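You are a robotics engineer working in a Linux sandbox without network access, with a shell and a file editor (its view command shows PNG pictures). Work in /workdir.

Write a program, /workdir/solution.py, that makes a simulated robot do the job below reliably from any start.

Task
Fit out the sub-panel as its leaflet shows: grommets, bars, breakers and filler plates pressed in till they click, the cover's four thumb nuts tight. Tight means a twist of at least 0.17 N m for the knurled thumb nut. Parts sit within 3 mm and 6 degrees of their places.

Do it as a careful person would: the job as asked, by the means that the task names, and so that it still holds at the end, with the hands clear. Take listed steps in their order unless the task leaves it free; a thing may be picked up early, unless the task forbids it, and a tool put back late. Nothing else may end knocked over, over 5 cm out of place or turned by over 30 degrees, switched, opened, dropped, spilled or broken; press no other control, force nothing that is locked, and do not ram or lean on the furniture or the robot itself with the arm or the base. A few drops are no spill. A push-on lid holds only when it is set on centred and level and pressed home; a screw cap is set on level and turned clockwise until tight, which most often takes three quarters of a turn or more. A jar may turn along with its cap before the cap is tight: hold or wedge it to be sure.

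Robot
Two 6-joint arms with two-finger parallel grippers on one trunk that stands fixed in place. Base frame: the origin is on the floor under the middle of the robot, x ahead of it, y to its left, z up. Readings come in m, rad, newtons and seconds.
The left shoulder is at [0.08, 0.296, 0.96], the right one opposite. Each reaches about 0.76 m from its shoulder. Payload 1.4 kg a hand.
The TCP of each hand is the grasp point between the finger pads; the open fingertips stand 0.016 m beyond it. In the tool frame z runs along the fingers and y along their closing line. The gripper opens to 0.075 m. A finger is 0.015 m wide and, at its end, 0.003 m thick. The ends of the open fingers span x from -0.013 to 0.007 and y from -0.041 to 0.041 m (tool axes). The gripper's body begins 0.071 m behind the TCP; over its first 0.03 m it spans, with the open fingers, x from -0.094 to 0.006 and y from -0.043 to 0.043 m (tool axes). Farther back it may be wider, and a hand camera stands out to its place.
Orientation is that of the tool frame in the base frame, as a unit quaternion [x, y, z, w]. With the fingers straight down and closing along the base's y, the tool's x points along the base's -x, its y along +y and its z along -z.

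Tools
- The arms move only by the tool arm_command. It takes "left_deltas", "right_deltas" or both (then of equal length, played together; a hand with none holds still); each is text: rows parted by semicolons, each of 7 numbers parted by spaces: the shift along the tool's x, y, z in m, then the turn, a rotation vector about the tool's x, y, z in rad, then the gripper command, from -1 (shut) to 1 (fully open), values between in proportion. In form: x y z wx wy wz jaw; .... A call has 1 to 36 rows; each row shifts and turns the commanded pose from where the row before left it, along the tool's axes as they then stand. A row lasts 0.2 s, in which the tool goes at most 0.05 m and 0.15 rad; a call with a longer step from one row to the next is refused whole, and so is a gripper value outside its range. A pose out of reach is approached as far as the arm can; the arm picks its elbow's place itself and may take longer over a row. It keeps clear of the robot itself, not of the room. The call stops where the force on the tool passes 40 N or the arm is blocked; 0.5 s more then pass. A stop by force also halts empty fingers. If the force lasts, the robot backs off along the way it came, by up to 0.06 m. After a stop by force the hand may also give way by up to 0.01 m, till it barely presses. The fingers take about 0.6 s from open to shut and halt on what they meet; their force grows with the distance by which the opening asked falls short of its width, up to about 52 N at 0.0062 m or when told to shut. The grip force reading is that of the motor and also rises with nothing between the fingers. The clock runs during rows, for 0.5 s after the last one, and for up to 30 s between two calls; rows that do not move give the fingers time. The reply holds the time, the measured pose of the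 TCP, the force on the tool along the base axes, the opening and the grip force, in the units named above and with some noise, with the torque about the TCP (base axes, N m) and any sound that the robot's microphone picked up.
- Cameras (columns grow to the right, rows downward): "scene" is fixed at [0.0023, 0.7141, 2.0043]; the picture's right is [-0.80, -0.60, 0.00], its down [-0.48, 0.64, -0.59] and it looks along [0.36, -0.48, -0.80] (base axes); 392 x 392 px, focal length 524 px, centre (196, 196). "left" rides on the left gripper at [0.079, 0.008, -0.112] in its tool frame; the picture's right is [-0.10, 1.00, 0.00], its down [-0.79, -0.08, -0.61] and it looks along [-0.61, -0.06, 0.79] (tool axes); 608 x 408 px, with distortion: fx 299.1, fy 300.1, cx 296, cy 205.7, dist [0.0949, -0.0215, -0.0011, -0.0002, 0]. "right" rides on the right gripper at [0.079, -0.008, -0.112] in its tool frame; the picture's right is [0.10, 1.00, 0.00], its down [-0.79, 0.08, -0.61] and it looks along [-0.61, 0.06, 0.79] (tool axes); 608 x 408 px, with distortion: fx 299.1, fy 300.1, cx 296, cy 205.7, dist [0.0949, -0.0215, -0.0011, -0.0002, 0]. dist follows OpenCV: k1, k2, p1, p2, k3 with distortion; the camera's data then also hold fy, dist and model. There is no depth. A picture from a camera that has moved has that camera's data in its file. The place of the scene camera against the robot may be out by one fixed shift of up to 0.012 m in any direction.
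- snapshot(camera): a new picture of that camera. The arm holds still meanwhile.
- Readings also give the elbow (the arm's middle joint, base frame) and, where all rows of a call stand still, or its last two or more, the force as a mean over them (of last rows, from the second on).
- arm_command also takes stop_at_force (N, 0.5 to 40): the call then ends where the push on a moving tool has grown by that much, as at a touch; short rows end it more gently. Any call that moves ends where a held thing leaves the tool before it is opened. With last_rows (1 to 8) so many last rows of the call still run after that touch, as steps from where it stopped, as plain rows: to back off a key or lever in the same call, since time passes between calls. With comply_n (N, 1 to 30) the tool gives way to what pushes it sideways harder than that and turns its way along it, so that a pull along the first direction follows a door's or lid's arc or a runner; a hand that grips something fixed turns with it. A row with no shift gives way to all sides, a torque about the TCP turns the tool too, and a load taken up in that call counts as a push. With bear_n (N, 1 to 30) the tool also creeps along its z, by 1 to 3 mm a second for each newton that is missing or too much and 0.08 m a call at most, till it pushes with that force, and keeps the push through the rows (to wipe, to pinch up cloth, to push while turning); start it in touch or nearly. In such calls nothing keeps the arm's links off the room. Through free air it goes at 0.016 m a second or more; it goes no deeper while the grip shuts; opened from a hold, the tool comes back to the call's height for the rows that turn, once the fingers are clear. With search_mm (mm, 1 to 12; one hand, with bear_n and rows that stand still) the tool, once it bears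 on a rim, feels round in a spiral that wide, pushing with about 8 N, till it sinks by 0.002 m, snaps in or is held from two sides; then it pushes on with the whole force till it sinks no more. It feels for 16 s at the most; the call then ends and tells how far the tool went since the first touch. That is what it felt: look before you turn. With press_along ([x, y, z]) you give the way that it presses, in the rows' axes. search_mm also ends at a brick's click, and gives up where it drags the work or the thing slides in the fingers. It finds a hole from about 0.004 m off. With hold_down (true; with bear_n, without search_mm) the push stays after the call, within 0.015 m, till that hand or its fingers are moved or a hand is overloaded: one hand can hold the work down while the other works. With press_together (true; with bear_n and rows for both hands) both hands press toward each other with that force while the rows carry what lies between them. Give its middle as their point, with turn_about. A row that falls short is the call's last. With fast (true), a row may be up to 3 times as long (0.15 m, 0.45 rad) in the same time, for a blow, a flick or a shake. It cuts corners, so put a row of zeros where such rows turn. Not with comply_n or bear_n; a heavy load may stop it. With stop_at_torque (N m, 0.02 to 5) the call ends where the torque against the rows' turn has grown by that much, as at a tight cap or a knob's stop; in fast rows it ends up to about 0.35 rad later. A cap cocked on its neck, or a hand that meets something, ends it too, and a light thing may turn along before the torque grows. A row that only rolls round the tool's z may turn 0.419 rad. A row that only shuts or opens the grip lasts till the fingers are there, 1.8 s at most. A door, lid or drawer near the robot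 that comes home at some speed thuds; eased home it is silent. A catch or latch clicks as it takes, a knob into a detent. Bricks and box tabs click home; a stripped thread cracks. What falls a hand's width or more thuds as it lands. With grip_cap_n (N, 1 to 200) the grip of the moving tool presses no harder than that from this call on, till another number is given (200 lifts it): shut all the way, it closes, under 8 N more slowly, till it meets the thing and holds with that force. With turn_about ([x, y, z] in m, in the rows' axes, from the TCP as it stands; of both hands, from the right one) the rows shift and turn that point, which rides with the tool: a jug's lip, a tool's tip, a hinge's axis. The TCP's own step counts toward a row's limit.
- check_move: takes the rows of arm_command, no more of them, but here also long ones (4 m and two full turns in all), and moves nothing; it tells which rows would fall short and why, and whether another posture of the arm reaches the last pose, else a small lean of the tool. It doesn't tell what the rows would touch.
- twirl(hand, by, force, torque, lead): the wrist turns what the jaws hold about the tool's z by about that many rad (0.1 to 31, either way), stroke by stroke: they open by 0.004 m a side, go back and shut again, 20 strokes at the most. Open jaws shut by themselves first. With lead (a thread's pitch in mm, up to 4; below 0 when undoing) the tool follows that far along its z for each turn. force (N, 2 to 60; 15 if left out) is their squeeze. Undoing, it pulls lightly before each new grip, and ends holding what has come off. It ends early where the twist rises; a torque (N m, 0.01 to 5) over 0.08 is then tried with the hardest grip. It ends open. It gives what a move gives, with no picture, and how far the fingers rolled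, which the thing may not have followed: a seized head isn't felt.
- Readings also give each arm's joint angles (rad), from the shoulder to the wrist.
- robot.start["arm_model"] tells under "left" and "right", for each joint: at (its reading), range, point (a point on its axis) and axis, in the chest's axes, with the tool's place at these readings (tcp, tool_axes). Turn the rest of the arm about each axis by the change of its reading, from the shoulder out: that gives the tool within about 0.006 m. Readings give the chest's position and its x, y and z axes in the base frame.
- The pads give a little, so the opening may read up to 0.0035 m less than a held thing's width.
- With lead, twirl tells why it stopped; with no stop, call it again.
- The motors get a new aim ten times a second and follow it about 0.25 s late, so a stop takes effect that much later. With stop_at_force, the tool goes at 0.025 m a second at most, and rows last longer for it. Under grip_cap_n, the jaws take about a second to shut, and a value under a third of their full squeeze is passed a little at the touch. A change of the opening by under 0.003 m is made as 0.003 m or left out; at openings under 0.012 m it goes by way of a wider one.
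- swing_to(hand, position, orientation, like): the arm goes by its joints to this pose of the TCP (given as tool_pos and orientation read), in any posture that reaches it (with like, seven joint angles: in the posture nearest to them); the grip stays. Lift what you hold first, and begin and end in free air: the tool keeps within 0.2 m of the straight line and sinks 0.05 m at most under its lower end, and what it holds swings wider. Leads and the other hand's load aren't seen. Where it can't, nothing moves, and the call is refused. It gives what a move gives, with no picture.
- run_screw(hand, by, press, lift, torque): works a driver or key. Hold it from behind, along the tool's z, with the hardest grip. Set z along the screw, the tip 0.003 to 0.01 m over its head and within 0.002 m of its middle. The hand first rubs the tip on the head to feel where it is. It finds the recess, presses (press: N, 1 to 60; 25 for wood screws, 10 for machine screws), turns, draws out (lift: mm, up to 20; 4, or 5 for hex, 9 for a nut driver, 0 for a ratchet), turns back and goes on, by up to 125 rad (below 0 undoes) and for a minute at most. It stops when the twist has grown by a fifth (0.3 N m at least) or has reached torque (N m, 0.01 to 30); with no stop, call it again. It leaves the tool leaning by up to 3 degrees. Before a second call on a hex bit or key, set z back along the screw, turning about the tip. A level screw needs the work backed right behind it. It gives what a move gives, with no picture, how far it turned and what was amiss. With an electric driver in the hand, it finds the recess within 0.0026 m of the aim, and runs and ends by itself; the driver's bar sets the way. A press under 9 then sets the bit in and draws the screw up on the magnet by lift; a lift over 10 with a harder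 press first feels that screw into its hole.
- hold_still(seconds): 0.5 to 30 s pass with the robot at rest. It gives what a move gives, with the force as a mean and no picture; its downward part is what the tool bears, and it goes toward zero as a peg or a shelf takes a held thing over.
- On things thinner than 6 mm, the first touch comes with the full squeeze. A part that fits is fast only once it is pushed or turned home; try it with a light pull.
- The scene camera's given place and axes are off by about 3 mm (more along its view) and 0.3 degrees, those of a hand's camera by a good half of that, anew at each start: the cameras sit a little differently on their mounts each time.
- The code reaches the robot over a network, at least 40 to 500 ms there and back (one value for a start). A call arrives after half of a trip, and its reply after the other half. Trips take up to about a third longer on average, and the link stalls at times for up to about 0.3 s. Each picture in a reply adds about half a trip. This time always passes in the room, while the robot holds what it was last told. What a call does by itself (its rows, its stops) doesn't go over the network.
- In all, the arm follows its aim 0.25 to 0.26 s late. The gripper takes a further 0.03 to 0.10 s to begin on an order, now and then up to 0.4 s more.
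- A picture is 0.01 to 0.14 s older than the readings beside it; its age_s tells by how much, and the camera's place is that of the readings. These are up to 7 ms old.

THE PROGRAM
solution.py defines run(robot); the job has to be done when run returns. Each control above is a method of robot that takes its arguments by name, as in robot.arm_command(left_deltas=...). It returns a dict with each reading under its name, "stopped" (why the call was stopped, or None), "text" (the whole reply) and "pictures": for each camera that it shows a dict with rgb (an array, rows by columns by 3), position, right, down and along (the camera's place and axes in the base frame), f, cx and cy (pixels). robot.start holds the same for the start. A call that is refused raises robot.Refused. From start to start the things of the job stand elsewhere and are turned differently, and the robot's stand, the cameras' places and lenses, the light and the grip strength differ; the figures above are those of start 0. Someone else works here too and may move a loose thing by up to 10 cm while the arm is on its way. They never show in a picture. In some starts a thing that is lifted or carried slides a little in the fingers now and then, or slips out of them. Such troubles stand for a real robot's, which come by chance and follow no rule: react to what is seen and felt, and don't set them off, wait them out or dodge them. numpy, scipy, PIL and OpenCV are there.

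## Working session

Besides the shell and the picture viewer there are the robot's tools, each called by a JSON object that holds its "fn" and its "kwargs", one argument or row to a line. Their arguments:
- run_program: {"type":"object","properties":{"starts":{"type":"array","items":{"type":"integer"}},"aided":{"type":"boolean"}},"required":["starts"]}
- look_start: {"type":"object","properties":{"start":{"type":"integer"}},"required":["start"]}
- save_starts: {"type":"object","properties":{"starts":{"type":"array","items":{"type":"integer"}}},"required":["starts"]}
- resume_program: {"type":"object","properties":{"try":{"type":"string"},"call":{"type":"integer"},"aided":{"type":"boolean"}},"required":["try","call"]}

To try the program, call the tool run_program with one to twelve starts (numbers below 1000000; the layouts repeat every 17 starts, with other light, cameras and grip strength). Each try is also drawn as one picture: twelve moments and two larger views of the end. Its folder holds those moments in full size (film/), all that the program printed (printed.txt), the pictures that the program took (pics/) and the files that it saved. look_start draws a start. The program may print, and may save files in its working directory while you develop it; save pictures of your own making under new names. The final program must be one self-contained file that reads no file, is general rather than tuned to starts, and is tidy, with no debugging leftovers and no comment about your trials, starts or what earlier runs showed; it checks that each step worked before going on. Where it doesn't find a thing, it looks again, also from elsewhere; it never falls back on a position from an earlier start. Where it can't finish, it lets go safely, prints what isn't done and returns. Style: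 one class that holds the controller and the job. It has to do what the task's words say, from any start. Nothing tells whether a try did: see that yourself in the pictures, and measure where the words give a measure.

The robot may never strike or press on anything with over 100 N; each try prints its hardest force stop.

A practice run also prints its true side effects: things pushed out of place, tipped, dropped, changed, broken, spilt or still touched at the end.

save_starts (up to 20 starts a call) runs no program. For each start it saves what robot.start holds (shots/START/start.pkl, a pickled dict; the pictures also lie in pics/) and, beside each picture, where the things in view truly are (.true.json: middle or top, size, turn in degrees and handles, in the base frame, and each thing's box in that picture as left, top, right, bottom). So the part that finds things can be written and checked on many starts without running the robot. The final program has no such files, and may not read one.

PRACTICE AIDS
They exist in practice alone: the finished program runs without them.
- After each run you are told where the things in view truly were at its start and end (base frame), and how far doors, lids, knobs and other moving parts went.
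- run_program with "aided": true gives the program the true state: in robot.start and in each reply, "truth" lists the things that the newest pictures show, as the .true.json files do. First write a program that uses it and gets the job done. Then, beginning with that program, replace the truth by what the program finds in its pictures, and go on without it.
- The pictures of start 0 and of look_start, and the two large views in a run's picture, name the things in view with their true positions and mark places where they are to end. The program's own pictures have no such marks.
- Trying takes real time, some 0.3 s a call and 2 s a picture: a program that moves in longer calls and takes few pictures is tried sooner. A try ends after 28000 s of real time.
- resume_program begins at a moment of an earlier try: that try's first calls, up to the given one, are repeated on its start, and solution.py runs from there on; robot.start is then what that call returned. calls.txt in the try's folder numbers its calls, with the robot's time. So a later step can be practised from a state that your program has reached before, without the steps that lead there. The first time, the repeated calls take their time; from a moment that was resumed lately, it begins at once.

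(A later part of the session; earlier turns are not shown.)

```bash
cd /workdir && cat src/g_find.py src/h_plan.py
```

```text
    # ------------------------------------------------------------ finding the parts

    def scene(self, without=None):
        return [(TABLE, frame((0, 0, TABLE_Z))), (PANEL, self.panel)] + [
            (part.kind.model, part.pose) for part in self.parts if part is not without]

    def around(self, view, pose, without=None):
        """What may hide or border a thing at this pose, in the camera's frame."""
        back, toward = inv(view.pose), pose[:3, 3] - view.pose[:3, 3]
        things = self.scene(without)
        offsets = np.array([put(T, model.corners.mean(0)) for model, T in things]) - view.pose[:3, 3]
        reach = np.array([norm(model.high - model.low) / 2 + 0.09 for model, _ in things])
        near = norm(np.cross(offsets, toward / norm(toward))) < reach
        return [(model, back @ T) for (model, T), keep in zip(things, near) if keep]

    @staticmethod
    def total_gain(views, dots, poses):
        total = np.zeros(len(poses))
        for view in views:
            P = put(inv(view.pose), poses[:, :3, 3])
            seen = np.flatnonzero((np.abs(pixels(view, P) - view.size / 2) < view.size / 2 + 40).all(1) & (norm(P) < 0.65))
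            for some in np.array_split(seen, len(seen) * len(dots) // 100000 + 1):
                gain, area = gains(view, dots, poses[some])
                total[some] += gain - area
        return total

    def seeds(self, views):
        """Places on the table where the pictures show something that is not yet accounted for."""
        spots = put(self.panel, np.c_[grid(np.arange(-0.6, 0.6, 0.007), np.arange(-0.28, 0.23, 0.007), [-0.008])])
        total, count = np.zeros(len(spots)), np.full(len(spots), 1e-3)
        for view in views:
            P = put(inv(view.pose), spots)
            u, v = (pixels(view, P) / COARSE + 0.5).clip(0, np.array(view.depth.shape[::-1]) - 1).astype(int).T
            weight = (P[:, Z] < view.depth[v, u] + 0.003) * (P[:, Z] > 0) * (norm(P) < 0.65) / norm(P) ** 4
            total, count = total + weight * -view.known[v, u], count + weight
        return spots[total / count > 1.0, :2]

    def refine(self, views, offer):
        """Climb from a rough pose on the table to the best gain near it."""
        kind, place = offer.kind, twist(offer.pose @ inv(offer.rest.pose))[[0, 1, 5]]
        steps = grid((0, -0.5, 0.5), (0, -0.5, 0.5), np.array([0, -1, 1]) / kind.radius if kind.turns else [0])
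        for span in (1, 1, 0.5, 0.5, 0.25):
            places = place + span * kind.step * steps
            gain = self.total_gain(views, offer.rest.dots, flat_poses(places, TABLE_Z) @ offer.rest.pose)
            place = places[gain.argmax()]
        offer.pose, offer.merit = flat_poses(place, TABLE_Z) @ offer.rest.pose, gain.max()

    def fit_lying(self, view, part, closely=False):
        """Fit a part that lies on something level to one view's edges."""
        prior, up = stiffness(0.005, 0.08 if part.kind.turns else 0.002, frame(part.kind.middle)), part.pose[Z, :3]
        prior += stiffness((1, 1, 0.002 if closely else 0.001), (0.005, 0.005, 9), frame(part.kind.middle) @ inv(part.pose * (1, 1, 1, 0) + np.diag((0, 0, 0, 1))))
        problem = view, part.kind.model, inv(view.pose) @ part.pose, self.around(view, part.pose, part), prior
        return seek(*problem) if closely else fit(*problem, (6, 3, 1.5))

    def recheck(self, view, part):
        """Set a lying part's pose as a close view shows it; gives how well they agree, or None if too little of it shows."""
        found = self.fit_lying(view, part)
        if found and found.score < 0.6:
            found = self.fit_lying(view, part, closely=True)
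        if not found or found.count < len(part.kind.model.marks) / 14:
            return None
        middle, shift = put(part.pose, part.kind.middle), view.pose @ found.T @ inv(part.pose)
        log(f'   recheck {part.kind.name} {found.score:.2f} {found.count}/{len(part.kind.model.marks)}', ((put(shift, middle) - middle) * 1000).round(1), (twist(shift)[3:] * 1000).round())  #dbg
        if found.score > 0.35:
            part.pose = frame(put(shift, middle)) @ about(Z, twist(shift)[5]) @ frame(-middle) @ part.pose
        return found.score

    def identify(self, view, part):
        """Tell by its colours whether a part is another of the same form or lies end for end; True if it was mistaken."""
        options = [(kind, part.pose @ about(Z, turn)) for kind in KINDS.values() for turn in (0, np.pi)[:1 + (kind.turns == 1)]
                   if np.allclose(kind.model.corners, part.kind.model.corners)]
        if len(options) == 1:
            return False
        view.suits, merits = rate_paints(view), []
        for kind, pose in options:
            explain(view, self.scene(part)[2:] + [(kind.model, pose)])
            merits.append(view.known[view.depth > 0].sum())
        known = next(i for i, (kind, _) in enumerate(options) if kind is part.kind)
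        merits = np.array(merits) - merits[known]
        log('   identify', part.kind.name, merits.round())  #dbg
        if merits.max() > 40:
            part.kind, part.pose = options[merits.argmax()]
        return merits.max() > 40

    def loose(self):
        return [part for part in self.parts if not part.fitted and not any(part is hand.held for hand in self.hands)]

    def forget(self, part):
        log('FORGET', part.kind.name, put(part.pose, part.kind.middle).round(3))  #dbg
        self.parts = [other for other in self.parts if other is not part]

    def review(self, view, target):
        """Check a part and its neighbours against a new view; True if they lie as was thought."""
        same = True
        for part in self.loose():
            if gaps([(part.kind.model, part.pose)], put(target.pose, target.kind.few[:, :3]), 0.07).min() < 0.06:
                score = self.recheck(view, part)
                if score is not None and score < 0.3 or part is target and not score:
                    self.forget(part)
                    same = False
        return same

    def sharpen(self, views, part):
        """Set a lying part's pose from the edges in the nearest views; gives how well they agree with it."""
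        kind, middle, seen = part.kind, put(part.pose, part.kind.middle), []
        for view in sorted(views, key=lambda view: norm(view.pose[:3, 3] - middle)):
            if len(seen) < 4 and np.abs(pixels(view, put(inv(view.pose), middle)) / view.size - 0.5).max() < 0.5 + kind.radius:
                marks = outline(view, kind.model, inv(view.pose) @ part.pose, self.around(view, part.pose, part))
                seen += [(view, marks)] * (len(marks.idx) > len(kind.model.marks) / 14)
        if not seen:
            return 0
        for span, count, blur in ((0.004 + min(kind.radius, 0.05) / 5, 9, 2), (0.002, 3, 1.2)):
            steps = np.linspace(-span, span, count)
            moves = frame(middle) @ flat_poses(grid(steps, steps, steps[::2] / kind.radius * 0.8 if kind.turns else [0]), 0) @ frame(-middle)
            gain = sum(edge_gains(view, marks, inv(view.pose) @ moves @ part.pose, blur) for view, marks in seen)
            part.pose = moves[gain.argmax()] @ part.pose
        part.edge = gain.max() / len(seen)  #dbg
        middle, found = put(part.pose, kind.middle), [(0, 0, 0, 0, 1e-9)]
        for view, _ in seen:
            f = self.fit_lying(view, part)
            if f:
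                shift = view.pose @ f.T @ inv(part.pose)
                found.append([*(put(shift, middle) - middle)[:2], twist(shift)[5], f.score, f.count / f.T[Z, 3] ** 2])
        found = np.array(found)
        part.scores = found[1:, 3]  #dbg
        x, y, yaw = np.average(found[:, :3], 0, found[:, 4] * found[:, 3] ** 4 + 1e-9)
        part.pose = frame(middle + (x, y, 0)) @ about(Z, yaw) @ frame(-middle) @ part.pose
        return np.average(found[:, 3], 0, found[:, 4] * found[:, 3] + 1e-9)

    def find_parts(self, views):
        """Add the parts that are not yet known. The best offer is checked ever more closely till it is taken or dropped."""
        for view in views:
            view.suits = rate_paints(self.locate(view))
            explain(view, self.scene())
        for family in FAMILIES:
            seeds = self.seeds(views)
            offers = [offer for kind in family if self.missing(kind) and len(seeds) for offer in self.offers(views, kind, seeds)]
            patience = 120 * sum(self.missing(kind) for kind in family)
            while offers and patience:
                patience -= 1
                best = offers.pop(np.argmax([offer.merit for offer in offers]))
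                if best.stage == 0:
                    self.refine(views, best)
                elif best.stage == 1:
                    best.score = self.sharpen(views, best)
                    best.merit = self.total_gain(views, best.rest.dots, best.pose[None])[0] * min(1, best.score / 0.62) ** 2
                else:
                    log('found', best.kind.name, put(best.pose, best.kind.middle).round(3), f'{best.score:.2f} {best.merit:.0f}')  #dbg
                    self.parts.append(best)
                    for view in views:
                        explain(view, [(best.kind.model, best.pose)], afresh=False)
                    offers = [offer for offer in offers if self.missing(offer.kind) and not overlap(offer, best)]
                    continue
                best.stage += 1
                twin = any(o.kind is best.kind and o.stage >= best.stage and norm(twist(inv(o.pose) @ best.pose) * (1, 1, 1, 0.03, 0.03, 0.03)) < 0.003 for o in offers)
                if best.merit > 0 and best.score > 0.35 and not twin and not any(overlap(best, part) for part in self.parts):
                    offers.append(best)

    def missing(self, kind):
        return max(0, kind.count - sum(part.kind is kind for part in self.parts))

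    def offers(self, views, kind, seeds):
        """Rough poses of a kind of part that suit the pictures better than those next to them."""
        yaws = np.arange(0, 2 * np.pi / kind.turns, min(0.35, 2 * kind.step / kind.radius)) if kind.turns else np.zeros(1)
        seeds = np.unique(np.round(seeds / kind.step), axis=0) * kind.step
        places = np.c_[np.repeat(seeds, len(yaws), 0), np.tile(yaws, len(seeds))]
        found = []
        for rest in kind.rests:
            poses = flat_poses(places, TABLE_Z) @ rest.pose
            gain = np.zeros(len(poses))
            likely = self.total_gain(views, rest.key, poses) > 0 if len(rest.key) else gain == 0
            gain[likely] = self.total_gain(views, rest.few, poses[likely])
            while gain.max() > 0:
                i = gain.argmax()
                found.append(NS(kind=kind, rest=rest, pose=poses[i], merit=gain[i], stage=0, score=1, fitted=False))
                same_way = np.cos((places[:, 2] - places[i, 2]) * kind.turns) > 0.7
                gain[(norm(places[:, :2] - places[i, :2]) < 2.5 * kind.step) & same_way] = 0
        return found

    # ------------------------------------------------------------ planning how to hold a part

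    def obstacles(self, without=None):
        return self.scene(without) + self.bounds + [(TRUNK, np.eye(4))]

    def ease(self, hand, poses, grips, things, spare=0.01, doubt=0.0015, rise=0.04):
        """From 0 to 1 for each pose of a part and each grip: how well the hand gets there from above."""
        down = -poses[:, Z, :3] @ grips.tool[:, :3, Z].T
        score, (i, k) = np.zeros(down.shape), np.nonzero(down > 0.35)
        tools = poses[i] @ grips.tool[k]
        postures = self.joints(hand, tools)
        reach = np.minimum(slack(hand.arm, postures), slack(hand.arm, self.joints(hand, lifted(tools, rise))))
        i, k, tools, postures, reach = (a[reach > 0] for a in (i, k, tools, postures, reach))
        room = np.minimum(hand_room(things, lifted(tools, 0.003), np.minimum(grips.width[k] + spare, FULL_OPENING)),
                          self.limb_room(hand, postures, things))
        least = -0.0005 if hand.held and len(grips.tool) == 1 else doubt
        score[i, k] = np.sqrt((reach / 0.35).clip(0, 1)) * (0.6 + 0.4 * down[i, k]) * ((room - least) / (0.001 + 2 * doubt)).clip(0, 1)
        return score

    def inside(self, spots):
        """How far spots lie within the part of the table on which things stood."""
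        return -(spots[..., :2] @ self.area[:, :2].T + self.area[:, 2]).max(-1)

    def stages(self, part, rest):
        """Free places on the table where a part can be laid thus to be taken anew, each with its yaws."""
        things, kind = self.scene(part)[1:], part.kind
        spots = grid(np.arange(0.2, 0.75, 0.02), np.arange(-0.55, 0.55, 0.02), [TABLE_Z + 0.005])
        free = np.minimum(gaps(things, spots, 0.15), 3 * self.inside(spots) + 0.02)
        free -= 0.012 + (kind.model.high - kind.model.low)[:2].min() / 2
        free, places = free.clip(0, 0.04) / (0.2 + norm(spots[:, :2] - (0.35, 0))), []
        while len(places) < 12 and free.any():
            spot = spots[free.argmax()]
            free[norm(spots - spot) < (0.04 if kind.name == 'cover' else 0.07)] = 0
            poses = flat_poses(grid([spot[X]], [spot[Y]], np.radians(np.arange(0, 360, 15))), TABLE_Z) @ rest.pose
            skins = put(poses, kind.skin)
            poses = poses[(self.inside(skins).min(1) > -0.005 - 0.5 * kind.radius) & (gaps(things, skins).min(1) > 0.012)
                          & (gaps(self.bounds, skins, 0.05).min(1) > 0.04)]
            places += [poses] * (len(poses) > 0)
        return places

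    def lay_out(self):
        """Note how much of the table is in use, and poses for handing over: best beside the panel, so that nothing can fall into it."""
        self.area = ConvexHull(np.vstack([put(T, model.corners)[:, :2] for model, T in self.scene()[1:]])).equations
        back = max(put(inv(self.panel) @ T, model.corners)[:, Y].max() for model, T in self.scene()[1:])
        self.bounds = [(BACKDROP, self.panel @ frame((0, max(0, back - 0.19), 0)))]
        spots = grid(np.arange(0.28, 0.5, 0.02), np.arange(-0.2, 0.3, 0.02), [TABLE_Z])
        safety = np.minimum(gaps([(PANEL, self.panel)], spots, 0.07), self.inside(spots) + 0.02).clip(0, 0.07) / 0.07
        chosen = np.unique([np.argmax(safety - weight * norm(spots[:, :2] - (0.38, 0))) for weight in (2, 20)])
        self.meetings = NS(poses=frame(spots[chosen, None] + 0.2 * UP, ATTITUDES).reshape(-1, 4, 4),
                           worth=np.repeat(0.4 + 0.6 * safety[chosen], len(ATTITUDES)))

    def offering(self, hand, part, grips):
        """From 0 to 1 for each grip: how well a hand can hold a part thus at each of the poses for handing over."""
        score = np.zeros((len(grips.tool), len(self.meetings.poses)), np.float32)
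        for row, tool in zip(score, grips.tool):
            tools = self.meetings.poses @ (frame(-part.kind.middle) @ tool)
            able = (put(tools, WRIST.corners).min(1)[:, [X, Z]] > (0.15, TABLE_Z + 0.1)).all(1) & (tools[:, Y, Z] * hand.side < 0.1)
            row[able] = np.sqrt((slack(hand.arm, inverse(hand.arm, tools[able]) - hand.errors[6:12]) / 0.35 - 0.15).clip(0, 1))
        return score

    @staticmethod
    def apart(first, second, wanted):
        """From 0 to 1 for each pair of grips: how much room two hands on one part leave each other."""
        room = np.zeros((len(first.tool), len(second.tool)))
        for i, (tool, width) in enumerate(zip(first.tool, first.width)):
            k = np.flatnonzero(wanted[i] & (second.tool[:, :3, Z] @ tool[:3, Z] < 0.3))
            things = hand_shapes(width, tool)[:2] + hand_shapes(width + 0.012, tool)
            room[i, k] = hand_room(things, second.tool[k], np.minimum(second.width[k] + 0.012, FULL_OPENING))
        return ((room - 0.002) / 0.006).clip(0, 1)

    def prospects(self, hand, part, grips, task, depth, memo):
        """For each grip: how well the part gets from there to its seat with so many changes of grip, and the next step."""
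        if task is None:
            return np.ones(len(grips.tool)), [None] * len(grips.tool)
        things, full = self.obstacles(part), grips_of(part.kind.name)
        seats = self.panel @ task.seat @ spins(part.kind)
        score = np.zeros((len(seats), len(grips.tool)))
        score[:, grips.seats] = self.ease(hand, seats, subset(grips, grips.seats), things, 0.006, 0.0008, 0.04 + 0.04 * part.kind.name.endswith('breaker'))
        value, steps = score.max(0), [NS(how='seat', pose=seats[i]) for i in score.argmax(0)]
        if not depth:
            return value, steps
        onward = {}
        for each in self.hands:
            if (each.name, depth) not in memo:
                memo[each.name, depth] = self.prospects(each, part, full, task, depth - 1, memo)[0] * full.worth
            useful = np.argsort(-memo[each.name, depth])[:min(80, np.count_nonzero(memo[each.name, depth]))]
            onward[each.name] = subset(full, useful), memo[each.name, depth][useful]

        def offer(scores, step):
            for k in np.flatnonzero(scores > value):
                value[k], steps[k] = scores[k], step(k)

        takes, worth = onward[self.other(hand).name]
        if part.kind.name != 'cover' and len(worth):
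            takes.tool = about(Z, 0 if part.kind.turns else QUARTER) @ takes.tool
            mine, its = self.offering(hand, part, grips) * self.meetings.worth, self.offering(self.other(hand), part, takes)
            pairs = np.array([(its[:, row > 0] * row[row > 0]).max(1, initial=0) for row in mine]) * worth
            pairs *= (0.6 if part.kind.radius > 0.035 else 0.2) * self.apart(grips, takes, pairs > np.maximum(value[:, None] / 0.6, 0.01))
            offer(pairs.max(1), lambda k: NS(how='hand over', grip=subset(takes, pairs[k].argmax()), pose=self.meetings.poses[
                (mine[k] * its[pairs[k].argmax()]).argmax()] @ frame(-part.kind.middle)))
        rests = part.kind.rests[:(value.max() < 0.4) * (1 if depth < 2 else 9)]
        for i, rest in enumerate(rests):
            memo[i] = memo[i] if i in memo else self.stages(part, rest)
        for poses in (poses for i in range(len(rests)) for poses in memo[i]):
            after = np.max([(self.ease(each, poses, onward[each.name][0], things) * onward[each.name][1]).max(1, initial=0)
                            for each in self.hands], 0)
            if after.any():
                best = np.argsort(-after)[:np.count_nonzero(after)]
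                poses, after = (poses[best], after[best, None]) if part.kind.turns else (poses, after.max())
                score = 0.5 * self.ease(hand, poses, grips, things) * after
                offer(score.max(0), lambda k: NS(how='stand', pose=poses[score[:, k].argmax()]))
        return value, steps

    def best_pick(self, part, task, depth, every):
        """The hand and grip to take a part with, and how well the whole way to its seat promises to go."""
        grips, poses, best, memo = grips_of(part.kind.name, every), part.pose @ spins(part.kind), NS(value=0), {}
        for hand in self.hands:
            score = self.ease(hand, poses, grips, self.obstacles(part)) * grips.worth
            able = np.argsort(-score.max(0))[:np.count_nonzero(score.any(0))]
            able = able[np.unique(grips.way[able], return_index=True)[1]]
            if len(able):
                value, steps = self.prospects(hand, part, subset(grips, able), task, depth, memo)
                value *= score.max(0)[able] * self.random.uniform(0.7 ** self.mishaps, 1, len(able))
                k = value.argmax()
                if value[k] > best.value:
                    best = NS(value=value[k], hand=hand, part=part, grip=subset(grips, able[k]), step=steps[k],
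                              ease=score.max(0)[able[k]] / grips.worth[able[k]],
                              pose=poses[score[:, able[k]].argmax()])
        return best
```

```bash
cd /workdir && cat src/i_act.py src/k_run.py
```

```text
    # ------------------------------------------------------------ looking

    def survey(self, attempt=0):
        """Look over the table with both hands, calibrate the arms on the panel and find the parts."""
        views = []
        for hand in self.hands if not attempt else ():
            self.fit_mount(self.view_of(hand, self.robot.start['pictures'][hand.name]))
        for hand in self.hands:
            if hand.astray:
                self.regain(hand)
            hand.jaw = -1
            self.move(hand, [self.home(hand)])
        for hand in self.hands:
            for heading, reach, height, lean in SURVEY:
                heading = np.radians(heading - 10 * attempt) * hand.side
                at = 0.06 + reach * np.cos(heading), 0.3 * hand.side + reach * np.sin(heading), height
                self.move(hand, [self.joints(hand, aimed(at, heading, np.radians(lean)))])
                views.append(self.snapshot(hand))
            self.move(hand, [self.home(hand)])
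        for view in views:
            found = self.spot_panel(view)
            if found:
                self.panel = view.pose @ found.T
                self.sight_panel(view, found)
        if self.panel is None:
            raise Setback('the panel does not show')
        for doubt in (0.04, 0.015):
            self.calibrate()
            self.sightings = []
            for view in views:
                self.check_panel(self.locate(view), doubt)
        self.calibrate()
        for view in views: keep(self, view, 'survey')  #dbg
        self.bounds = [(BACKDROP, self.panel), (CLUTTER, self.panel)]
        self.search(6, views=views)
        self.bounds.pop()
        for _ in range(2):
            if any(map(self.missing, KINDS.values())):
                self.search(4, views=views)
        self.lay_out()

    def check_panel(self, view, doubt=0.0):
        """Sight the panel where a view shows it, allowing for so much doubt about the way the camera points."""
        back = inv(view.pose)
        problem = view, PANEL, back @ self.panel, [(model, back @ T) for model, T in self.scene()[2:]]
        found = fit(*problem)
        if doubt and found and found.score < 0.5:
            found = seek(*problem, stiffness(0.006, doubt, inv(self.panel) @ view.pose @ frame((0, 0, -0.05))))
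        if found and found.score > 0.45 and found.count > 250:
            self.sight_panel(view, found)
        return found

    def look(self, hand, tag=''):
        """A new picture; where it shows the panel, it adds to the calibration."""
        self.carry()
        view, count = self.snapshot(hand), len(self.sightings)
        found = self.check_panel(view)
        if len(self.sightings) > count:
            off = twist(inv(self.panel) @ view.pose @ found.T)  #dbg
            self.calibrate()
            self.locate(view)
            self.carry()
            log(f'   panel {found.score:.2f} {found.count}', (off * 1000).round(1), (twist(inv(self.panel) @ view.pose @ found.T) * 1000).round(1))  #dbg
        keep(self, view, tag)  #dbg
        return view

    def vantages(self, hand, spot, distances):
        """Clear postures that have a spot in the free half of the picture, and the camera's pose at each."""
        toward = np.arctan2(*(spot - hand.arm.links[0])[[Y, X]])
        heading, lean, roll, ahead = grid(toward + np.radians([-60, -30, 0, 30, 60]), np.radians([-20, 0, 18, 36, 54, 72]),
                                          np.radians([-100, -50, 0, 50, 100]), distances).T
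        tools = aimed(spot, heading, lean, roll) @ frame(np.outer(ahead, (0.25, 0, -1)) - (0.045, 0, 0))
        postures = self.joints(hand, tools)
        high = put(tools, np.vstack([WRIST.corners, PAD]))[..., Z].min(1) > TABLE_Z + 0.1
        postures = postures[high & (slack(hand.arm, postures) > 0.15)]
        postures = postures[self.room_along(hand, postures) > 0.012] if len(postures) else postures
        return postures, self.tool(hand, postures) @ self.camera_mount(hand)

    def in_sight(self, camera, spots, without=None):
        """Which of these spots a camera at this pose would see."""
        back = inv(camera)
        P = put(back, spots)
        rays = P / np.maximum(P[:, 2:], 1e-3)
        framed = (np.abs(rays[:, :2]) < (0.85, 0.58)).all(1) & ((rays[:, Y] < -0.17) | (np.abs(rays[:, X]) > 0.25 + 0.6 * rays[:, Y]))
        framed[framed] = cast([(model, back @ T) for model, T in self.scene(without)[1:]], rays[framed]).depth > P[framed, Z] - 0.003
        return framed

    def search(self, count, near=None, views=None):
        """Look for the parts that are not known, about a spot or all over, wherever the given views show the least."""
        log('SEARCH', count, near, [k.name for k in KINDS.values() if self.missing(k)])  #dbg
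        spots = put(self.panel, grid(np.arange(-0.54, 0.55, 0.02), np.arange(-0.24, 0.21, 0.02), [-0.012]))
        reach = np.min([norm((spots - hand.arm.links[0])[:, :2]) for hand in self.hands], 0)
        spots = spots[(gaps(self.scene()[1:], spots) > 0.008) & (reach < 0.76) & (spots[:, X] > 0.18)]
        need = np.ones(len(spots)) if near is None else np.exp(-(norm((spots - near)[:, :2]) / 0.12) ** 2)
        views = [] if views is None else views

        def shown(camera, spots):
            return self.in_sight(camera, spots) * (0.28 / norm(spots - camera[:3, 3])).clip(0, 0.9) ** 2

        for view in views:
            need *= 1 - shown(view.pose, spots)
        for _ in range(count):
            spot = spots[self.random.choice(len(spots), p=need ** 4 / (need ** 4).sum())]
            some = spots[self.random.choice(len(spots), 150, p=need ** 2 / (need ** 2).sum())]
            options = [(hand, *option) for hand in self.hands if not hand.held
                       for option in zip(*self.vantages(hand, spot, (0.14, 0.22, 0.3)))]
            options = [options[i] for i in self.random.permutation(len(options))[:60]]
            if options:
                hand, posture, _ = max(options, key=lambda option: shown(option[2], some).sum())
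                self.rest(self.other(hand))
                hand.jaw = -1
                self.travel(hand, posture)
                views.append(self.look(hand, 'search'))
                need *= 1 - shown(views[-1].pose, spots)
            need *= 1 - 0.5 * (norm(spots - spot) < 0.04)
        self.find_parts(views)

    def carry(self):
        for hand in self.hands:
            if hand.held:
                hand.held.pose = self.tool(hand) @ inv(hand.grip.tool)

    def fit_held(self, view, hand):
        """See how a part sits in the fingers; it can only have slid and turned between the pads."""
        part, mount, best = hand.held, self.camera_mount(hand), None
        others = hand_shapes(hand.width, inv(mount), PALM) + self.around(view, part.pose, part)
        for shift, turn in ((0.003, 0.07), (0.007, 0.25)):
            prior = stiffness((shift, 0.0004, shift), (0.01, turn, 0.01), hand.grip.tool @ frame(PAD))
            found = seek(view, part.kind.model, inv(hand.grip.tool @ mount), others, prior)
            if found:  #dbg
                log(f'   held {found.score:.2f} {found.count}', (twist(inv(hand.grip.tool @ frame(PAD)) @ inv(mount @ found.T) @ frame(PAD)) * 1000).round(1))  #dbg
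            if found and found.score > (best.score + 0.08 if best else 0.3):
                best = found
            if best and best.score > 0.5:
                break
        if best:
            hand.grip.tool = inv(mount @ best.T)
            self.carry()
        return bool(best)

    # ------------------------------------------------------------ taking, handing over and standing a part

    def close_on(self, hand, part, grip):
        self.set_jaw(hand, 0, grip_cap_n=200)
        log(f'   closed {hand.width * 1000:.1f} of {grip.width * 1000:.1f}', self.reading[hand.name + '_grip_force'])  #dbg
        if not -0.0045 < hand.width - grip.width < 0.002:
            self.set_jaw(hand, grip.width + 0.012)
            self.withdraw(hand)
            return False
        hand.held, hand.grip = part, NS(**vars(grip))
        return True

    def check_hold(self, hand):
        if hand.held and hand.width < hand.grip.width - 0.006:
            self.forget(hand.held)
            hand.held, self.lost = None, self.tool(hand)[:3, 3]
            raise Setback('the part has left the fingers')

    def let_go(self, hand, spare):
        self.carry()
        hand.held = None
        self.set_jaw(hand, hand.grip.width + spare)

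    def pick(self, plan):
        """Check a part by eye and take it, unless it turns out to lie otherwise than was planned for."""
        hand, part, grip = plan.hand, plan.part, plan.grip
        part.pose, hand.jaw = plan.pose, min(1, 2 * (grip.width + 0.01) / FULL_OPENING - 1)
        self.rest(self.other(hand))
        tools = part.pose @ grip.tool @ frame(np.outer((0.06, 0.04, 0.02, 0), -UP))
        postures = self.joints(hand, lifted(tools, (TABLE_Z + 0.105 - tools[:, Z, 3]).clip(0.02 * np.arange(4), 0.1)))
        self.travel(hand, postures[np.minimum(slack(hand.arm, postures) / 10, self.room_along(hand, postures)).clip(-1, 0.012).argmax()])
        view, spot = self.look(hand, 'pick'), put(part.pose, part.kind.middle)
        if not self.review(view, part):
            return self.search(2, spot, [view])
        if self.identify(view, part) or self.ease(hand, part.pose[None], subset(grip, None), self.obstacles(part)) < 0.5 * plan.ease:
            return
        self.reach(hand, part.pose @ grip.tool)
        if not self.close_on(hand, part, grip):
            self.forget(part)
            self.lost = spot
            raise Setback('the fingers missed the part')
        self.withdraw(hand)
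        self.fit_held(self.look(hand, 'held'), hand)

    def hand_over(self, hand, step):
        taker, part, grip = self.other(hand), hand.held, step.grip
        self.rest(taker)
        self.travel(hand, self.joints(hand, step.pose @ hand.grip.tool))
        self.carry()
        self.set_jaw(taker, grip.width + 0.012)
        self.travel(taker, self.joints(taker, self.way_out(taker, part.pose @ grip.tool)[1]))
        view = self.look(taker, 'offer')
        others = hand_shapes(hand.width, inv(view.pose) @ self.tool(hand), PALM)
        found = seek(view, part.kind.model, inv(view.pose) @ part.pose, others, stiffness(0.003, 0.025, frame(part.kind.middle)))
        log(f'   offered {found.score:.2f} {found.count}', (twist(inv(part.pose) @ view.pose @ found.T) * 1000).round(1))  #dbg
        if found and found.score > 0.3:
            part.pose = view.pose @ found.T
        self.reach(taker, part.pose @ grip.tool)
        if not self.close_on(taker, part, grip):
            raise Setback('the other hand missed the part')
        self.let_go(hand, 0.012)
        self.withdraw(hand)
        self.rest(hand)
        self.fit_held(self.look(taker, 'taken'), taker)

    def stand(self, hand, step):
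        T = step.pose @ hand.grip.tool
        self.rest(self.other(hand))
        self.travel(hand, self.raised(hand, T, 0.05))
        self.slide(hand, lifted(T, 0.005))
        self.settle(hand, lifted(T, 0.005), 0.002)
        self.slide(hand, lifted(T, -0.003), 0.004, free=False)
        part = hand.held
        self.let_go(hand, 0.01)
        part.pose = frame((put(part.pose, part.kind.middle) - put(step.pose, part.kind.middle)) * (1, 1, 0)) @ step.pose
        self.withdraw(hand)
        self.recheck(self.look(hand, 'stood'), part)

    def put_down(self, hand, shapes=()):
        """Lay the held part on a free place that is clear of these shapes: in a way it can rest, else as it is held."""
        part, kind = hand.held, hand.held.kind
        held = [frame(turn=twist(aimed((0, 0, 0), 0, lean) @ inv(hand.grip.tool))[3:]) @ frame(-kind.middle) for lean in (0, 0.5)]
        for rests in (kind.rests, [NS(pose=lifted(T, -put(T, kind.skin)[:, Z].min())) for T in held]):
            poses = np.concatenate([np.zeros((0, 4, 4))] + [poses for rest in rests for poses in self.stages(part, rest)])
            poses = poses[gaps(shapes, put(poses, kind.skin), 0.04).min(1) > 0.03]
            score = self.ease(hand, poses, subset(hand.grip, None), self.obstacles(part))
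            if score.any():
                return self.stand(hand, NS(pose=poses[score.argmax()]))
        raise Setback('there is no place to lay the part')

    def holder(self):
        return next((hand for hand in self.hands if hand.held), None)

    def choose(self, task):
        """The best way to pick up a part for a task, with as few changes of grip as will do; None if there is none."""
        parts, plan = [part for part in self.loose() if part.kind is task.kind], NS(value=0)
        for every, depth, enough in ((False, 0, 0.3), (False, 1, 0.1), (False, 2, 0.02), (True, 1, 0.02), (True, 2, 0)):
            plan = max([plan] + [self.best_pick(part, task, depth, every) for part in parts], key=lambda plan: plan.value)
            if plan.value > enough:
                break
        if plan.value: log(f'pick {task.kind.name} {plan.hand.name} depth {depth} value {plan.value:.2f} then {plan.step.how}', put(plan.pose, task.kind.middle).round(3))  #dbg
        return plan if plan.value else None

    def set_aside(self, part, shapes):
        """Lay a part somewhere clear of these shapes; False if no hand can take it."""
        plan = self.best_pick(part, None, 0, False)
        if plan.value:
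            log('ASIDE', part.kind.name, plan.hand.name, put(part.pose, part.kind.middle).round(3))  #dbg
            self.pick(plan)
        if self.holder():
            self.put_down(self.holder(), shapes)
        return plan.value > 0

    def make_room(self, task):
        """Move a part that keeps the hands from one that a task needs; False if there is no such part."""
        known, self.parts = self.parts, [part for part in self.parts if part.fitted or part.kind is task.kind]
        plan = self.choose(task)
        self.parts = known
        if plan is None:
            return False
        T = plan.pose @ plan.grip.tool
        others = [part for part in self.loose() if part is not plan.part]
        rooms = [hand_room([(part.kind.model, part.pose)], T[None], plan.grip.width + 0.01)[0] for part in others]
        return any(self.set_aside(others[i], hand_shapes(plan.grip.width, T)) for i in np.argsort(rooms) if rooms[i] < 0.006)

    def bring(self, task):
        """Get a part for a task into a hand, held so that it can be seated; gives the hand and the seat."""
        for tries in range(10):
            hand = self.holder()
            if hand is None:
                plan = self.choose(task)
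                if plan:
                    self.pick(plan)
                elif not self.make_room(task):
                    raise NoWay(f'no {task.kind.name} within reach')
                continue
            memo = {}
            for depth in range(3):
                (value,), (step,) = self.prospects(hand, hand.held, subset(hand.grip, None), task, depth, memo)
                if value > 0.1 * 0.4 ** depth * 0.6 ** tries:
                    break
            log(f'{step.how} {hand.name} depth {depth} value {value:.2f}')  #dbg
            if not value:
                self.put_down(hand)
            elif step.how == 'seat':
                return hand, inv(self.panel) @ step.pose
            else:
                self.hand_over(hand, step) if step.how == 'hand over' else self.stand(hand, step)
        raise Setback('the part was not brought to its seat')

    # ------------------------------------------------------------ the job

    def recover(self):
        """After a setback: get the hands free and under control, and look for what was lost."""
        for hand in self.hands:
            if hand.astray:
                self.regain(hand, 0.01)
            with suppress(Setback):
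                self.check_hold(hand)
        if all(hand.held for hand in self.hands):
            self.let_go(self.hands[0], 0.012)
            self.withdraw(self.hands[0])
        if self.lost is not None:
            spot, self.lost = self.lost, None
            self.search(3, spot)

    def step(self, task):
        """One try at a step of the leaflet; True if it is done."""
        nut = next((part for part in self.parts if part.fitted and norm((part.pose - self.panel @ task.seat)[:3, 3]) < 0.005), None)
        if task.kind.name == 'thumb nut' and nut:
            return self.wind(nut)
        hand, seat = self.bring(task)
        checkpoint(self, 'brought')  #dbg
        if task.kind.name == 'thumb nut':
            return self.start_nut(hand, seat) and self.step(task)
        return self.lay_cover(hand, seat) if task.kind.name == 'cover' else self.push_home(hand, seat)

    def do(self, task):
        """Try a step of the leaflet in ever more different ways; True if it is done."""
        trouble = None
        for self.mishaps in range(7):
            try:
                if self.mishaps:
                    self.recover()
                if isinstance(trouble, NoWay):
                    if self.mishaps > 1:
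                        family = next(family for family in FAMILIES if task.kind in family)
                        self.parts = [part for part in self.parts if part.fitted or self.mishaps < 4 and part.kind not in family]
                    self.search(8 if self.mishaps == 1 else 12)
                if self.holder() and self.mishaps in (2, 5):
                    self.put_down(self.holder())
                trouble = None
                if self.step(task):
                    return True
                log('FAILED', task.place)  #dbg
            except (Setback, self.robot.Refused) as setback:
                log('SETBACK', task.place, setback)  #dbg
                trouble = setback
        return False

    def prepare(self):
        """Survey the table, from other places if that fails; False if the panel is not found."""
        for attempt in range(3):
            with suppress(Setback, self.robot.Refused):
                self.survey(attempt)
                return True
        return False

    def clear_away(self):
        """Lay down what is still held and take the hands out of the way."""
        for hand in self.hands * 3:
            with suppress(Setback, self.robot.Refused):
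                self.lost = None
                self.recover()
                if hand.held:
                    self.put_down(hand)
                self.rest(hand)

    def work(self):
        """Follow the leaflet as far as it goes; gives the steps that are not done."""
        undone = list(LEAFLET)
        if self.prepare():
            while undone and self.do(undone[0]):
                undone.pop(0)
            self.clear_away()
        return undone


def run(robot):
    undone = Job(robot).work()
    print('Not done: ' + ', '.join(f'{task.kind.name} ({task.place})' for task in undone) if undone else 'The panel is fitted out.')
```

```bash
cd /workdir && cat src/j_seat.py; cat tools/dbg.py; cat tools/stats.py
```

```text
    # ------------------------------------------------------------ seating a part

    def seen_pose(self, view, thing, pose, at, spread):
        """Where a view shows a fixed thing (None: the panel), judged at one place on it."""
        back = inv(view.pose)
        others = [(model, back @ T) for model, T in self.scene(thing)[1 if thing else 2:]]
        found = fit(view, thing.kind.model if thing else PANEL, back @ pose, others, stiffness(spread, 0.004, at), (5, 3, 2, 1.5))
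        if found: log(f'   local {found.score:.2f} {found.count}', (twist(inv(pose @ at) @ view.pose @ found.T @ at) * 1000).round(1))  #dbg
        return view.pose @ found.T if found and found.score > 0.45 and found.count > 80 else pose

    def sight_seat(self, hand, seat):
        """Look at the held part and at its seat (given on the panel); gives the tool's pose that would seat it."""
        view = self.look(hand, 'hover')
        if not self.fit_held(view, hand):
            raise Setback('the part does not show in the fingers')
        panel = self.seen_pose(view, None, self.panel, seat, 0.001)
        for cover in self.parts if hand.held.kind.name == 'filler plate' else ():
            if cover.kind.name == 'cover':
                at = inv(cover.pose) @ self.panel @ seat
                shift = put(inv(panel) @ self.seen_pose(view, cover, cover.pose, at, 0.0015), at[:3, 3]) - seat[:3, 3]
                seat = frame(shift * (0.3, 1, 0)) @ seat
        return panel @ seat @ hand.grip.tool

    def hover(self, hand, seat):
        """Bring the held part as near over its seat as it can go untouched; gives the tool's pose that would seat it."""
        part, heights, sides = hand.held, np.arange(0.11, 0.011, -0.002), np.outer((0, 0.003, -0.003), self.panel[:3, X])
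        poses = lifted(frame(sides)[:, None] @ self.panel @ seat, heights)
        room = gaps(self.scene(part)[1:], put(poses, part.kind.skin)).min(-1)
        clear = np.cumprod(room > 0.004, 1).sum(1)
        side = np.argmax(clear + (3, 0, 0))
        high, low = heights[clear[0] - 1] + 0.003, heights[clear[side] - 1]
        self.rest(self.other(hand))
        self.travel(hand, self.raised(hand, lifted(self.panel @ seat @ hand.grip.tool, high), 0.02))
        for step in range(2):
            T = self.sight_seat(hand, seat)
            for height in (high, low)[:1 + step * bool(side)]:
                goal = lifted(frame(sides[side]) @ T, height)
                self.slide(hand, goal)
                self.settle(hand, goal, 0.001, self.foot(hand))
        return T

    @staticmethod
    def foot(hand):
        return inv(hand.grip.tool)[:3, 3]

    def lower(self, hand, T):
        """Let the held part down over its place till a light push sinks it no more; gives its height."""
        point = self.foot(hand)
        lowest, stalls = self.miss(hand, T, point)[Z], 0
        trace = []  #dbg
        while stalls < 3 and lowest > -0.006:
            if stalls < 2:
                self.correct(hand, lifted(T, self.miss(hand, T, point)[Z] - 0.003 - 0.001 * stalls), point, 0, False)
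            else:
                self.press(hand, T, np.outer((1, 2, 2), -UP), point)
            height = self.miss(hand, T, point)[Z]
            lowest, stalls = (height, 0) if height < lowest - 0.001 else (lowest, stalls + 1)
            trace.append(' '.join(map(str, (self.panel[:3, :3].T @ self.miss(hand, T, point) * 1000).round(1))) + ' |')  #dbg
        log('   down', len(trace), *trace[-2:])  #dbg
        return self.miss(hand, T, point)[Z]

    def wiggle(self, hand, T, sway):
        """Rub the held part round over its seat under a light load, so that it drops in where it is caught on a rim."""
        angle, size = np.arange(34) * 0.55, np.r_[np.linspace(0.25, 1, 30), 0.75, 0.5, 0.25, 0] * sway
        self.press(hand, T, np.c_[size * np.cos(angle), size * np.sin(angle), np.full(34, -2.0)], self.foot(hand))
        log('   wiggled', (self.panel[:3, :3].T @ self.miss(hand, T, self.foot(hand)) * 1000).round(1))  #dbg
        return self.miss(hand, T, self.foot(hand))[Z]

    def enter(self, hand, seat, depth, sway):
        """Feel the held part into its seat; yields the tool's pose each time that it sinks to within a depth of it."""
        T = self.hover(hand, seat)
        for count, nudge in enumerate(NUDGES):
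            if count:
                self.slide(hand, lifted(self.tool(hand), 0.008))
                T = self.sight_seat(hand, seat)
            aim = frame(self.panel[:3, :2] @ nudge) @ T
            self.settle(hand, lifted(aim, self.miss(hand, T, self.foot(hand))[Z]), 0.001, self.foot(hand), 5, 0.003)
            height = self.lower(hand, aim)
            for _ in range(3):
                if sway and height > -0.0005:
                    before, height = height, self.wiggle(hand, aim, sway)
                    if height < depth or height > before - 0.0015:
                        break
                    height = self.lower(hand, aim)
            miss = self.miss(hand, T, self.foot(hand))
            if height < depth and norm(miss[:2]) < 0.005:
                yield frame(miss * (1, 1, 0)) @ T

    def leave(self, hand, pose, spare):
        part = hand.held
        self.let_go(hand, spare)
        part.pose, part.fitted = pose, True
        self.withdraw(hand)
        return part

    def push_home(self, hand, seat):
        """Press the held part into its seat, ever harder till it clicks."""
        self.clicked, ramp = False, np.r_[np.linspace(0.1, 1, 10), 1, 1, 1, np.linspace(0.85, 0, 7)]
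        for hardest, T in zip((25, 30, 36), self.enter(hand, seat, 0.003, SWAY)):
            for force in np.linspace(14, hardest, 3):
                try:
                    self.press(hand, T, np.outer(force * ramp, -UP), self.foot(hand))
                except Setback:
                    self.check_hold(hand)
                    self.regain(hand)
                log(f'   thrust {force:.0f}', (self.panel[:3, :3].T @ self.miss(hand, T, self.foot(hand)) * 1000).round(1), np.degrees(twist(inv(self.panel @ seat) @ self.tool(hand) @ inv(hand.grip.tool))[3:]).round(1), self.clicked)  #dbg
                if self.clicked:
                    self.leave(hand, self.panel @ seat, 0.005)
                    return True
        return False

    def lay_cover(self, hand, seat):
        for _ in self.enter(hand, seat, 0.004, SWAY):
            cover = self.leave(hand, self.panel @ seat, 0.012)
            self.recheck(self.look(hand, 'laid'), cover)
            return True
        return False

    def start_nut(self, hand, seat):
        for _ in self.enter(hand, seat, 0.011, 0):
            self.leave(hand, self.panel @ seat, 0.012).turns = 0
            return True
        return False

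    # ------------------------------------------------------------ winding a nut down

    def best_arc(self, nut):
        """The hand, and its poses in steps of 3 degrees clockwise, that turn a nut the farthest in one stroke."""
        grips, best = grips_of(nut.kind.name), NS(value=0)
        tools = lifted((nut.pose @ about(Z, np.radians(np.arange(0, -720, -3))))[:, None] @ grips.tool, 0.001)
        for hand in self.hands:
            postures = self.joints(hand, tools[:120])
            free = (slack(hand.arm, postures) > 0.08) & (tools[0, :, Z, Z] < -0.4)
            free[free] = np.minimum(hand_room(self.obstacles(nut), tools[:120][free], 0.038),
                                    self.limb_room(hand, postures[free], self.obstacles(nut))) > 0.0015
            for bend, worth in ((0.8, 1), (0, 0.5)):
                run = np.zeros(len(grips.tool), int)
                for i, row in enumerate(np.tile(free & (postures[..., 2] > bend), (2, 1))):
                    run = np.minimum((run + 1) * row, 80)
                    value = run * worth * grips.worth * tools[0, :, Z, Z] ** 2
                    k = value.argmax()
                    if value[k] > best.value:
                        best = NS(value=value[k], hand=hand, tools=tools[i + 1 - run[k]:i + 1, k], grip=subset(grips, k))
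        if best.value < 1:
            raise Setback('no hand can turn the nut')
        return best

    def grip_nut(self, hand, T, point, squeeze):
        self.settle(hand, T, 0.0012, point, tries=5)
        self.set_jaw(hand, 0, grip_cap_n=squeeze)
        log(f'   nut gripped {hand.width * 1000:.1f}')  #dbg
        if abs(hand.width - 0.023) > 0.003:
            raise Setback('the nut is not between the fingers')

    def twist_on(self, hand):
        """The twist on a nut, as both the wrist's lag and the reading show it."""
        lag = (hand.aim - hand.q - hand.bias - STICTION)[5] * SPRINGS[5] / -self.tool(hand)[Z, Z]
        if lag > 0.15: log(f'   twist {lag:.2f}/{hand.moment[Z]:.2f}')  #dbg
        return min(lag, hand.moment[Z])

    def turn(self, hand, pieces, **options):
        """Turn the gripped nut along an arc, piece by piece; True as soon as it takes the full twist."""
        for piece in pieces:
            self.move(hand, self.joints(hand, piece), free=False, **options)
            if self.twist_on(hand) > TIGHT:
                return True
        return False

    def wind(self, nut):
        """Turn a nut down its stud stroke by stroke, till it takes the full twist."""
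        arc = self.best_arc(nut)
        hand, point, limit, snug, tight = arc.hand, inv(arc.grip.tool)[:3, 3], max(9, nut.turns + 3), False, False
        log(f'   arc {hand.name} {len(arc.tools) * 3} lean {np.degrees(np.arccos(-arc.tools[0, Z, Z])):.0f}')  #dbg
        self.rest(self.other(hand))
        hand.jaw = 2 * 0.038 / FULL_OPENING - 1
        self.travel(hand, self.raised(hand, arc.tools[0], 0.04))
        at = inv(self.panel) @ nut.pose
        tools = frame(put(self.seen_pose(self.look(hand, 'nut'), None, self.panel, at, 0.001), at[:3, 3]) - nut.pose[:3, 3]) @ arc.tools
        self.settle(hand, lifted(tools[0], 0.02), 0.002, point)
        self.slide(hand, tools[0])
        while nut.turns < limit:
            self.grip_nut(hand, tools[0], point, 35 if nut.turns < 5 and not snug else 200)
            if snug:
                tight, snug = self.turn(hand, tools[1:12, None]), False
            else:
                late = nut.turns + len(tools) / 120 > 5.3
                try:
                    pieces = np.array_split(tools[1:], late * len(tools) // 20 + 1)
                    snug = self.turn(hand, pieces, stop_at_torque=0.25 if late else 0.35) or nut.turns > 7
                except Setback:
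                    snug = True
                log(f'   stroke {nut.turns:.1f}', hand.moment, ((hand.aim - hand.q) * 1000).round(), (self.miss(hand, tools[0], point) * 1000).round(1))  #dbg
            done = norm(twist(inv(tools) @ self.tool(hand))[:, 3:]).argmin()
            nut.turns += (done + 1) / 120
            self.set_jaw(hand, 0.038, grip_cap_n=200)
            if hand.astray:
                self.regain(hand)
            if tight:
                break
            self.move(hand, self.joints(hand, tools[done::-1]))
        self.withdraw(hand)
        log(f'   wound {nut.turns:.1f}', tight)  #dbg
        return tight
import pickle as _pickle, time as _time
np.set_printoptions(suppress=True,linewidth=200)
_out=None; _rec=None; _n=[0,0.0]
def log(*a):
    global _out
    _out=_out or open('log.txt','w'); print('[%d %.0f]'%tuple(_n),*a,file=_out,flush=True)
class Recorder:
    def __init__(s,robot):
        s.r=robot; s.Refused=robot.Refused; s.start=robot.start; s.f=open('rec.pkl','wb'); s.keep('start',{},robot.start)
    def keep(s,name,k,r):
        _pickle.dump((name,k,{a:({c:{x:y for x,y in p.items() if x!='rgb'} for c,p in b.items()} if a=='pictures' else b) for a,b in r.items()}),s.f); s.f.flush()
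        _n[1]=r.get('time',_n[1])
    def __getattr__(s,name):
        def call(**k):
            if _n[1]>4800: raise SystemError('out of time')
            r=getattr(s.r,name)(**k); _n[0]+=1; s.keep(name,k,r); return r
        return call
_views=[]
def keep(J,view,tag):
    name=lambda p:p.kind.name
    _pickle.dump(dict(call=_n[0],tag=tag,hand=view.hand.name,pose=view.pose,f=view.f,centre=view.centre,rgb=cv2.imencode('.png',view.rgb)[1],valid=np.packbits(view.valid),whole=np.packbits(view.whole),panel=J.panel,
        parts=[(name(p),p.pose) for p in J.parts],mount=J.camera_mount(view.hand),hands=[(h.name,J.tool(h),h.width,[i for i,p in enumerate(J.parts) if p is h.held]) for h in J.hands]),open('views.pkl','ab'))
    log('   view',len(_views),tag); _views.append(0)
import io as _io, base64 as _b64, zlib as _zlib
def _statics():
    out={}
    for n,k in KINDS.items():
        out['k'+n]=k
        for i,r in enumerate(k.rests): out['r%d'%i+n]=r
    for i,t in enumerate(LEAFLET): out['t%d'%i]=t
    return out
def checkpoint(J,tag=''):
    ids={id(v):k for k,v in _statics().items()}
    class P(_pickle.Pickler):
        def persistent_id(s,o): return ids.get(id(o))
    b=_io.BytesIO(); P(b).dump({k:v for k,v in vars(J).items() if k not in('robot','reading','views')})
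    open(f'state_{_n[0]}.txt','w').write(_b64.b64encode(_zlib.compress(b.getvalue())).decode()); log('CHECKPOINT',_n[0],tag)
def restore(robot,blob,n=0):
    S=_statics()
    class U(_pickle.Unpickler):
        def persistent_load(s,k): return S[k]
    J=Job.__new__(Job); vars(J).update(U(_io.BytesIO(_zlib.decompress(_b64.b64decode(blob)))).load()); J.robot=robot; J.reading=robot.start if robot else None; J.views=[]; _n[0]=n
    return J
import sys,glob,re
for f in sorted(glob.glob(f'/workdir/runs/{sys.argv[1]}*/log.txt'),key=lambda f:int(f.split('start')[1].split('/')[0])):
    out=[];downs=0;force='';extra=''
    for l in open(f):
        if ' down ' in l and '|' in l: downs+=1
        m=re.search(r'thrust (\d+) .* True',l)
        if m: force=m.group(1)
        if re.search(r'\] hand over',l): extra+='h'
        if re.search(r'\] stand',l): extra+='s'
        if 'SETBACK' in l: extra+='D' if 'left the' in l else 'm' if 'missed' in l else 'n' if 'within reach' in l else '!'
        if 'FAILED' in l: extra+='F'
        if 'FORGET' in l and 0: extra+='f'
        m=re.search(r'wound ([\d.]+)',l)
        if m: force='t'+m.group(1)
        m=re.search(r'\[\d+ (\d+)\] RESULT (\d+).*(True|False)',l)
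        if m: out.append(f"{m.group(2)}:{extra}{downs}{'/'+force if force else ''}{'' if m.group(3)=='True' else 'XX'}"); downs=0;force=extra=''; t=m.group(1)
    print(f.split('/')[-2][4:],*out,'|',extra,t if out else '')
```

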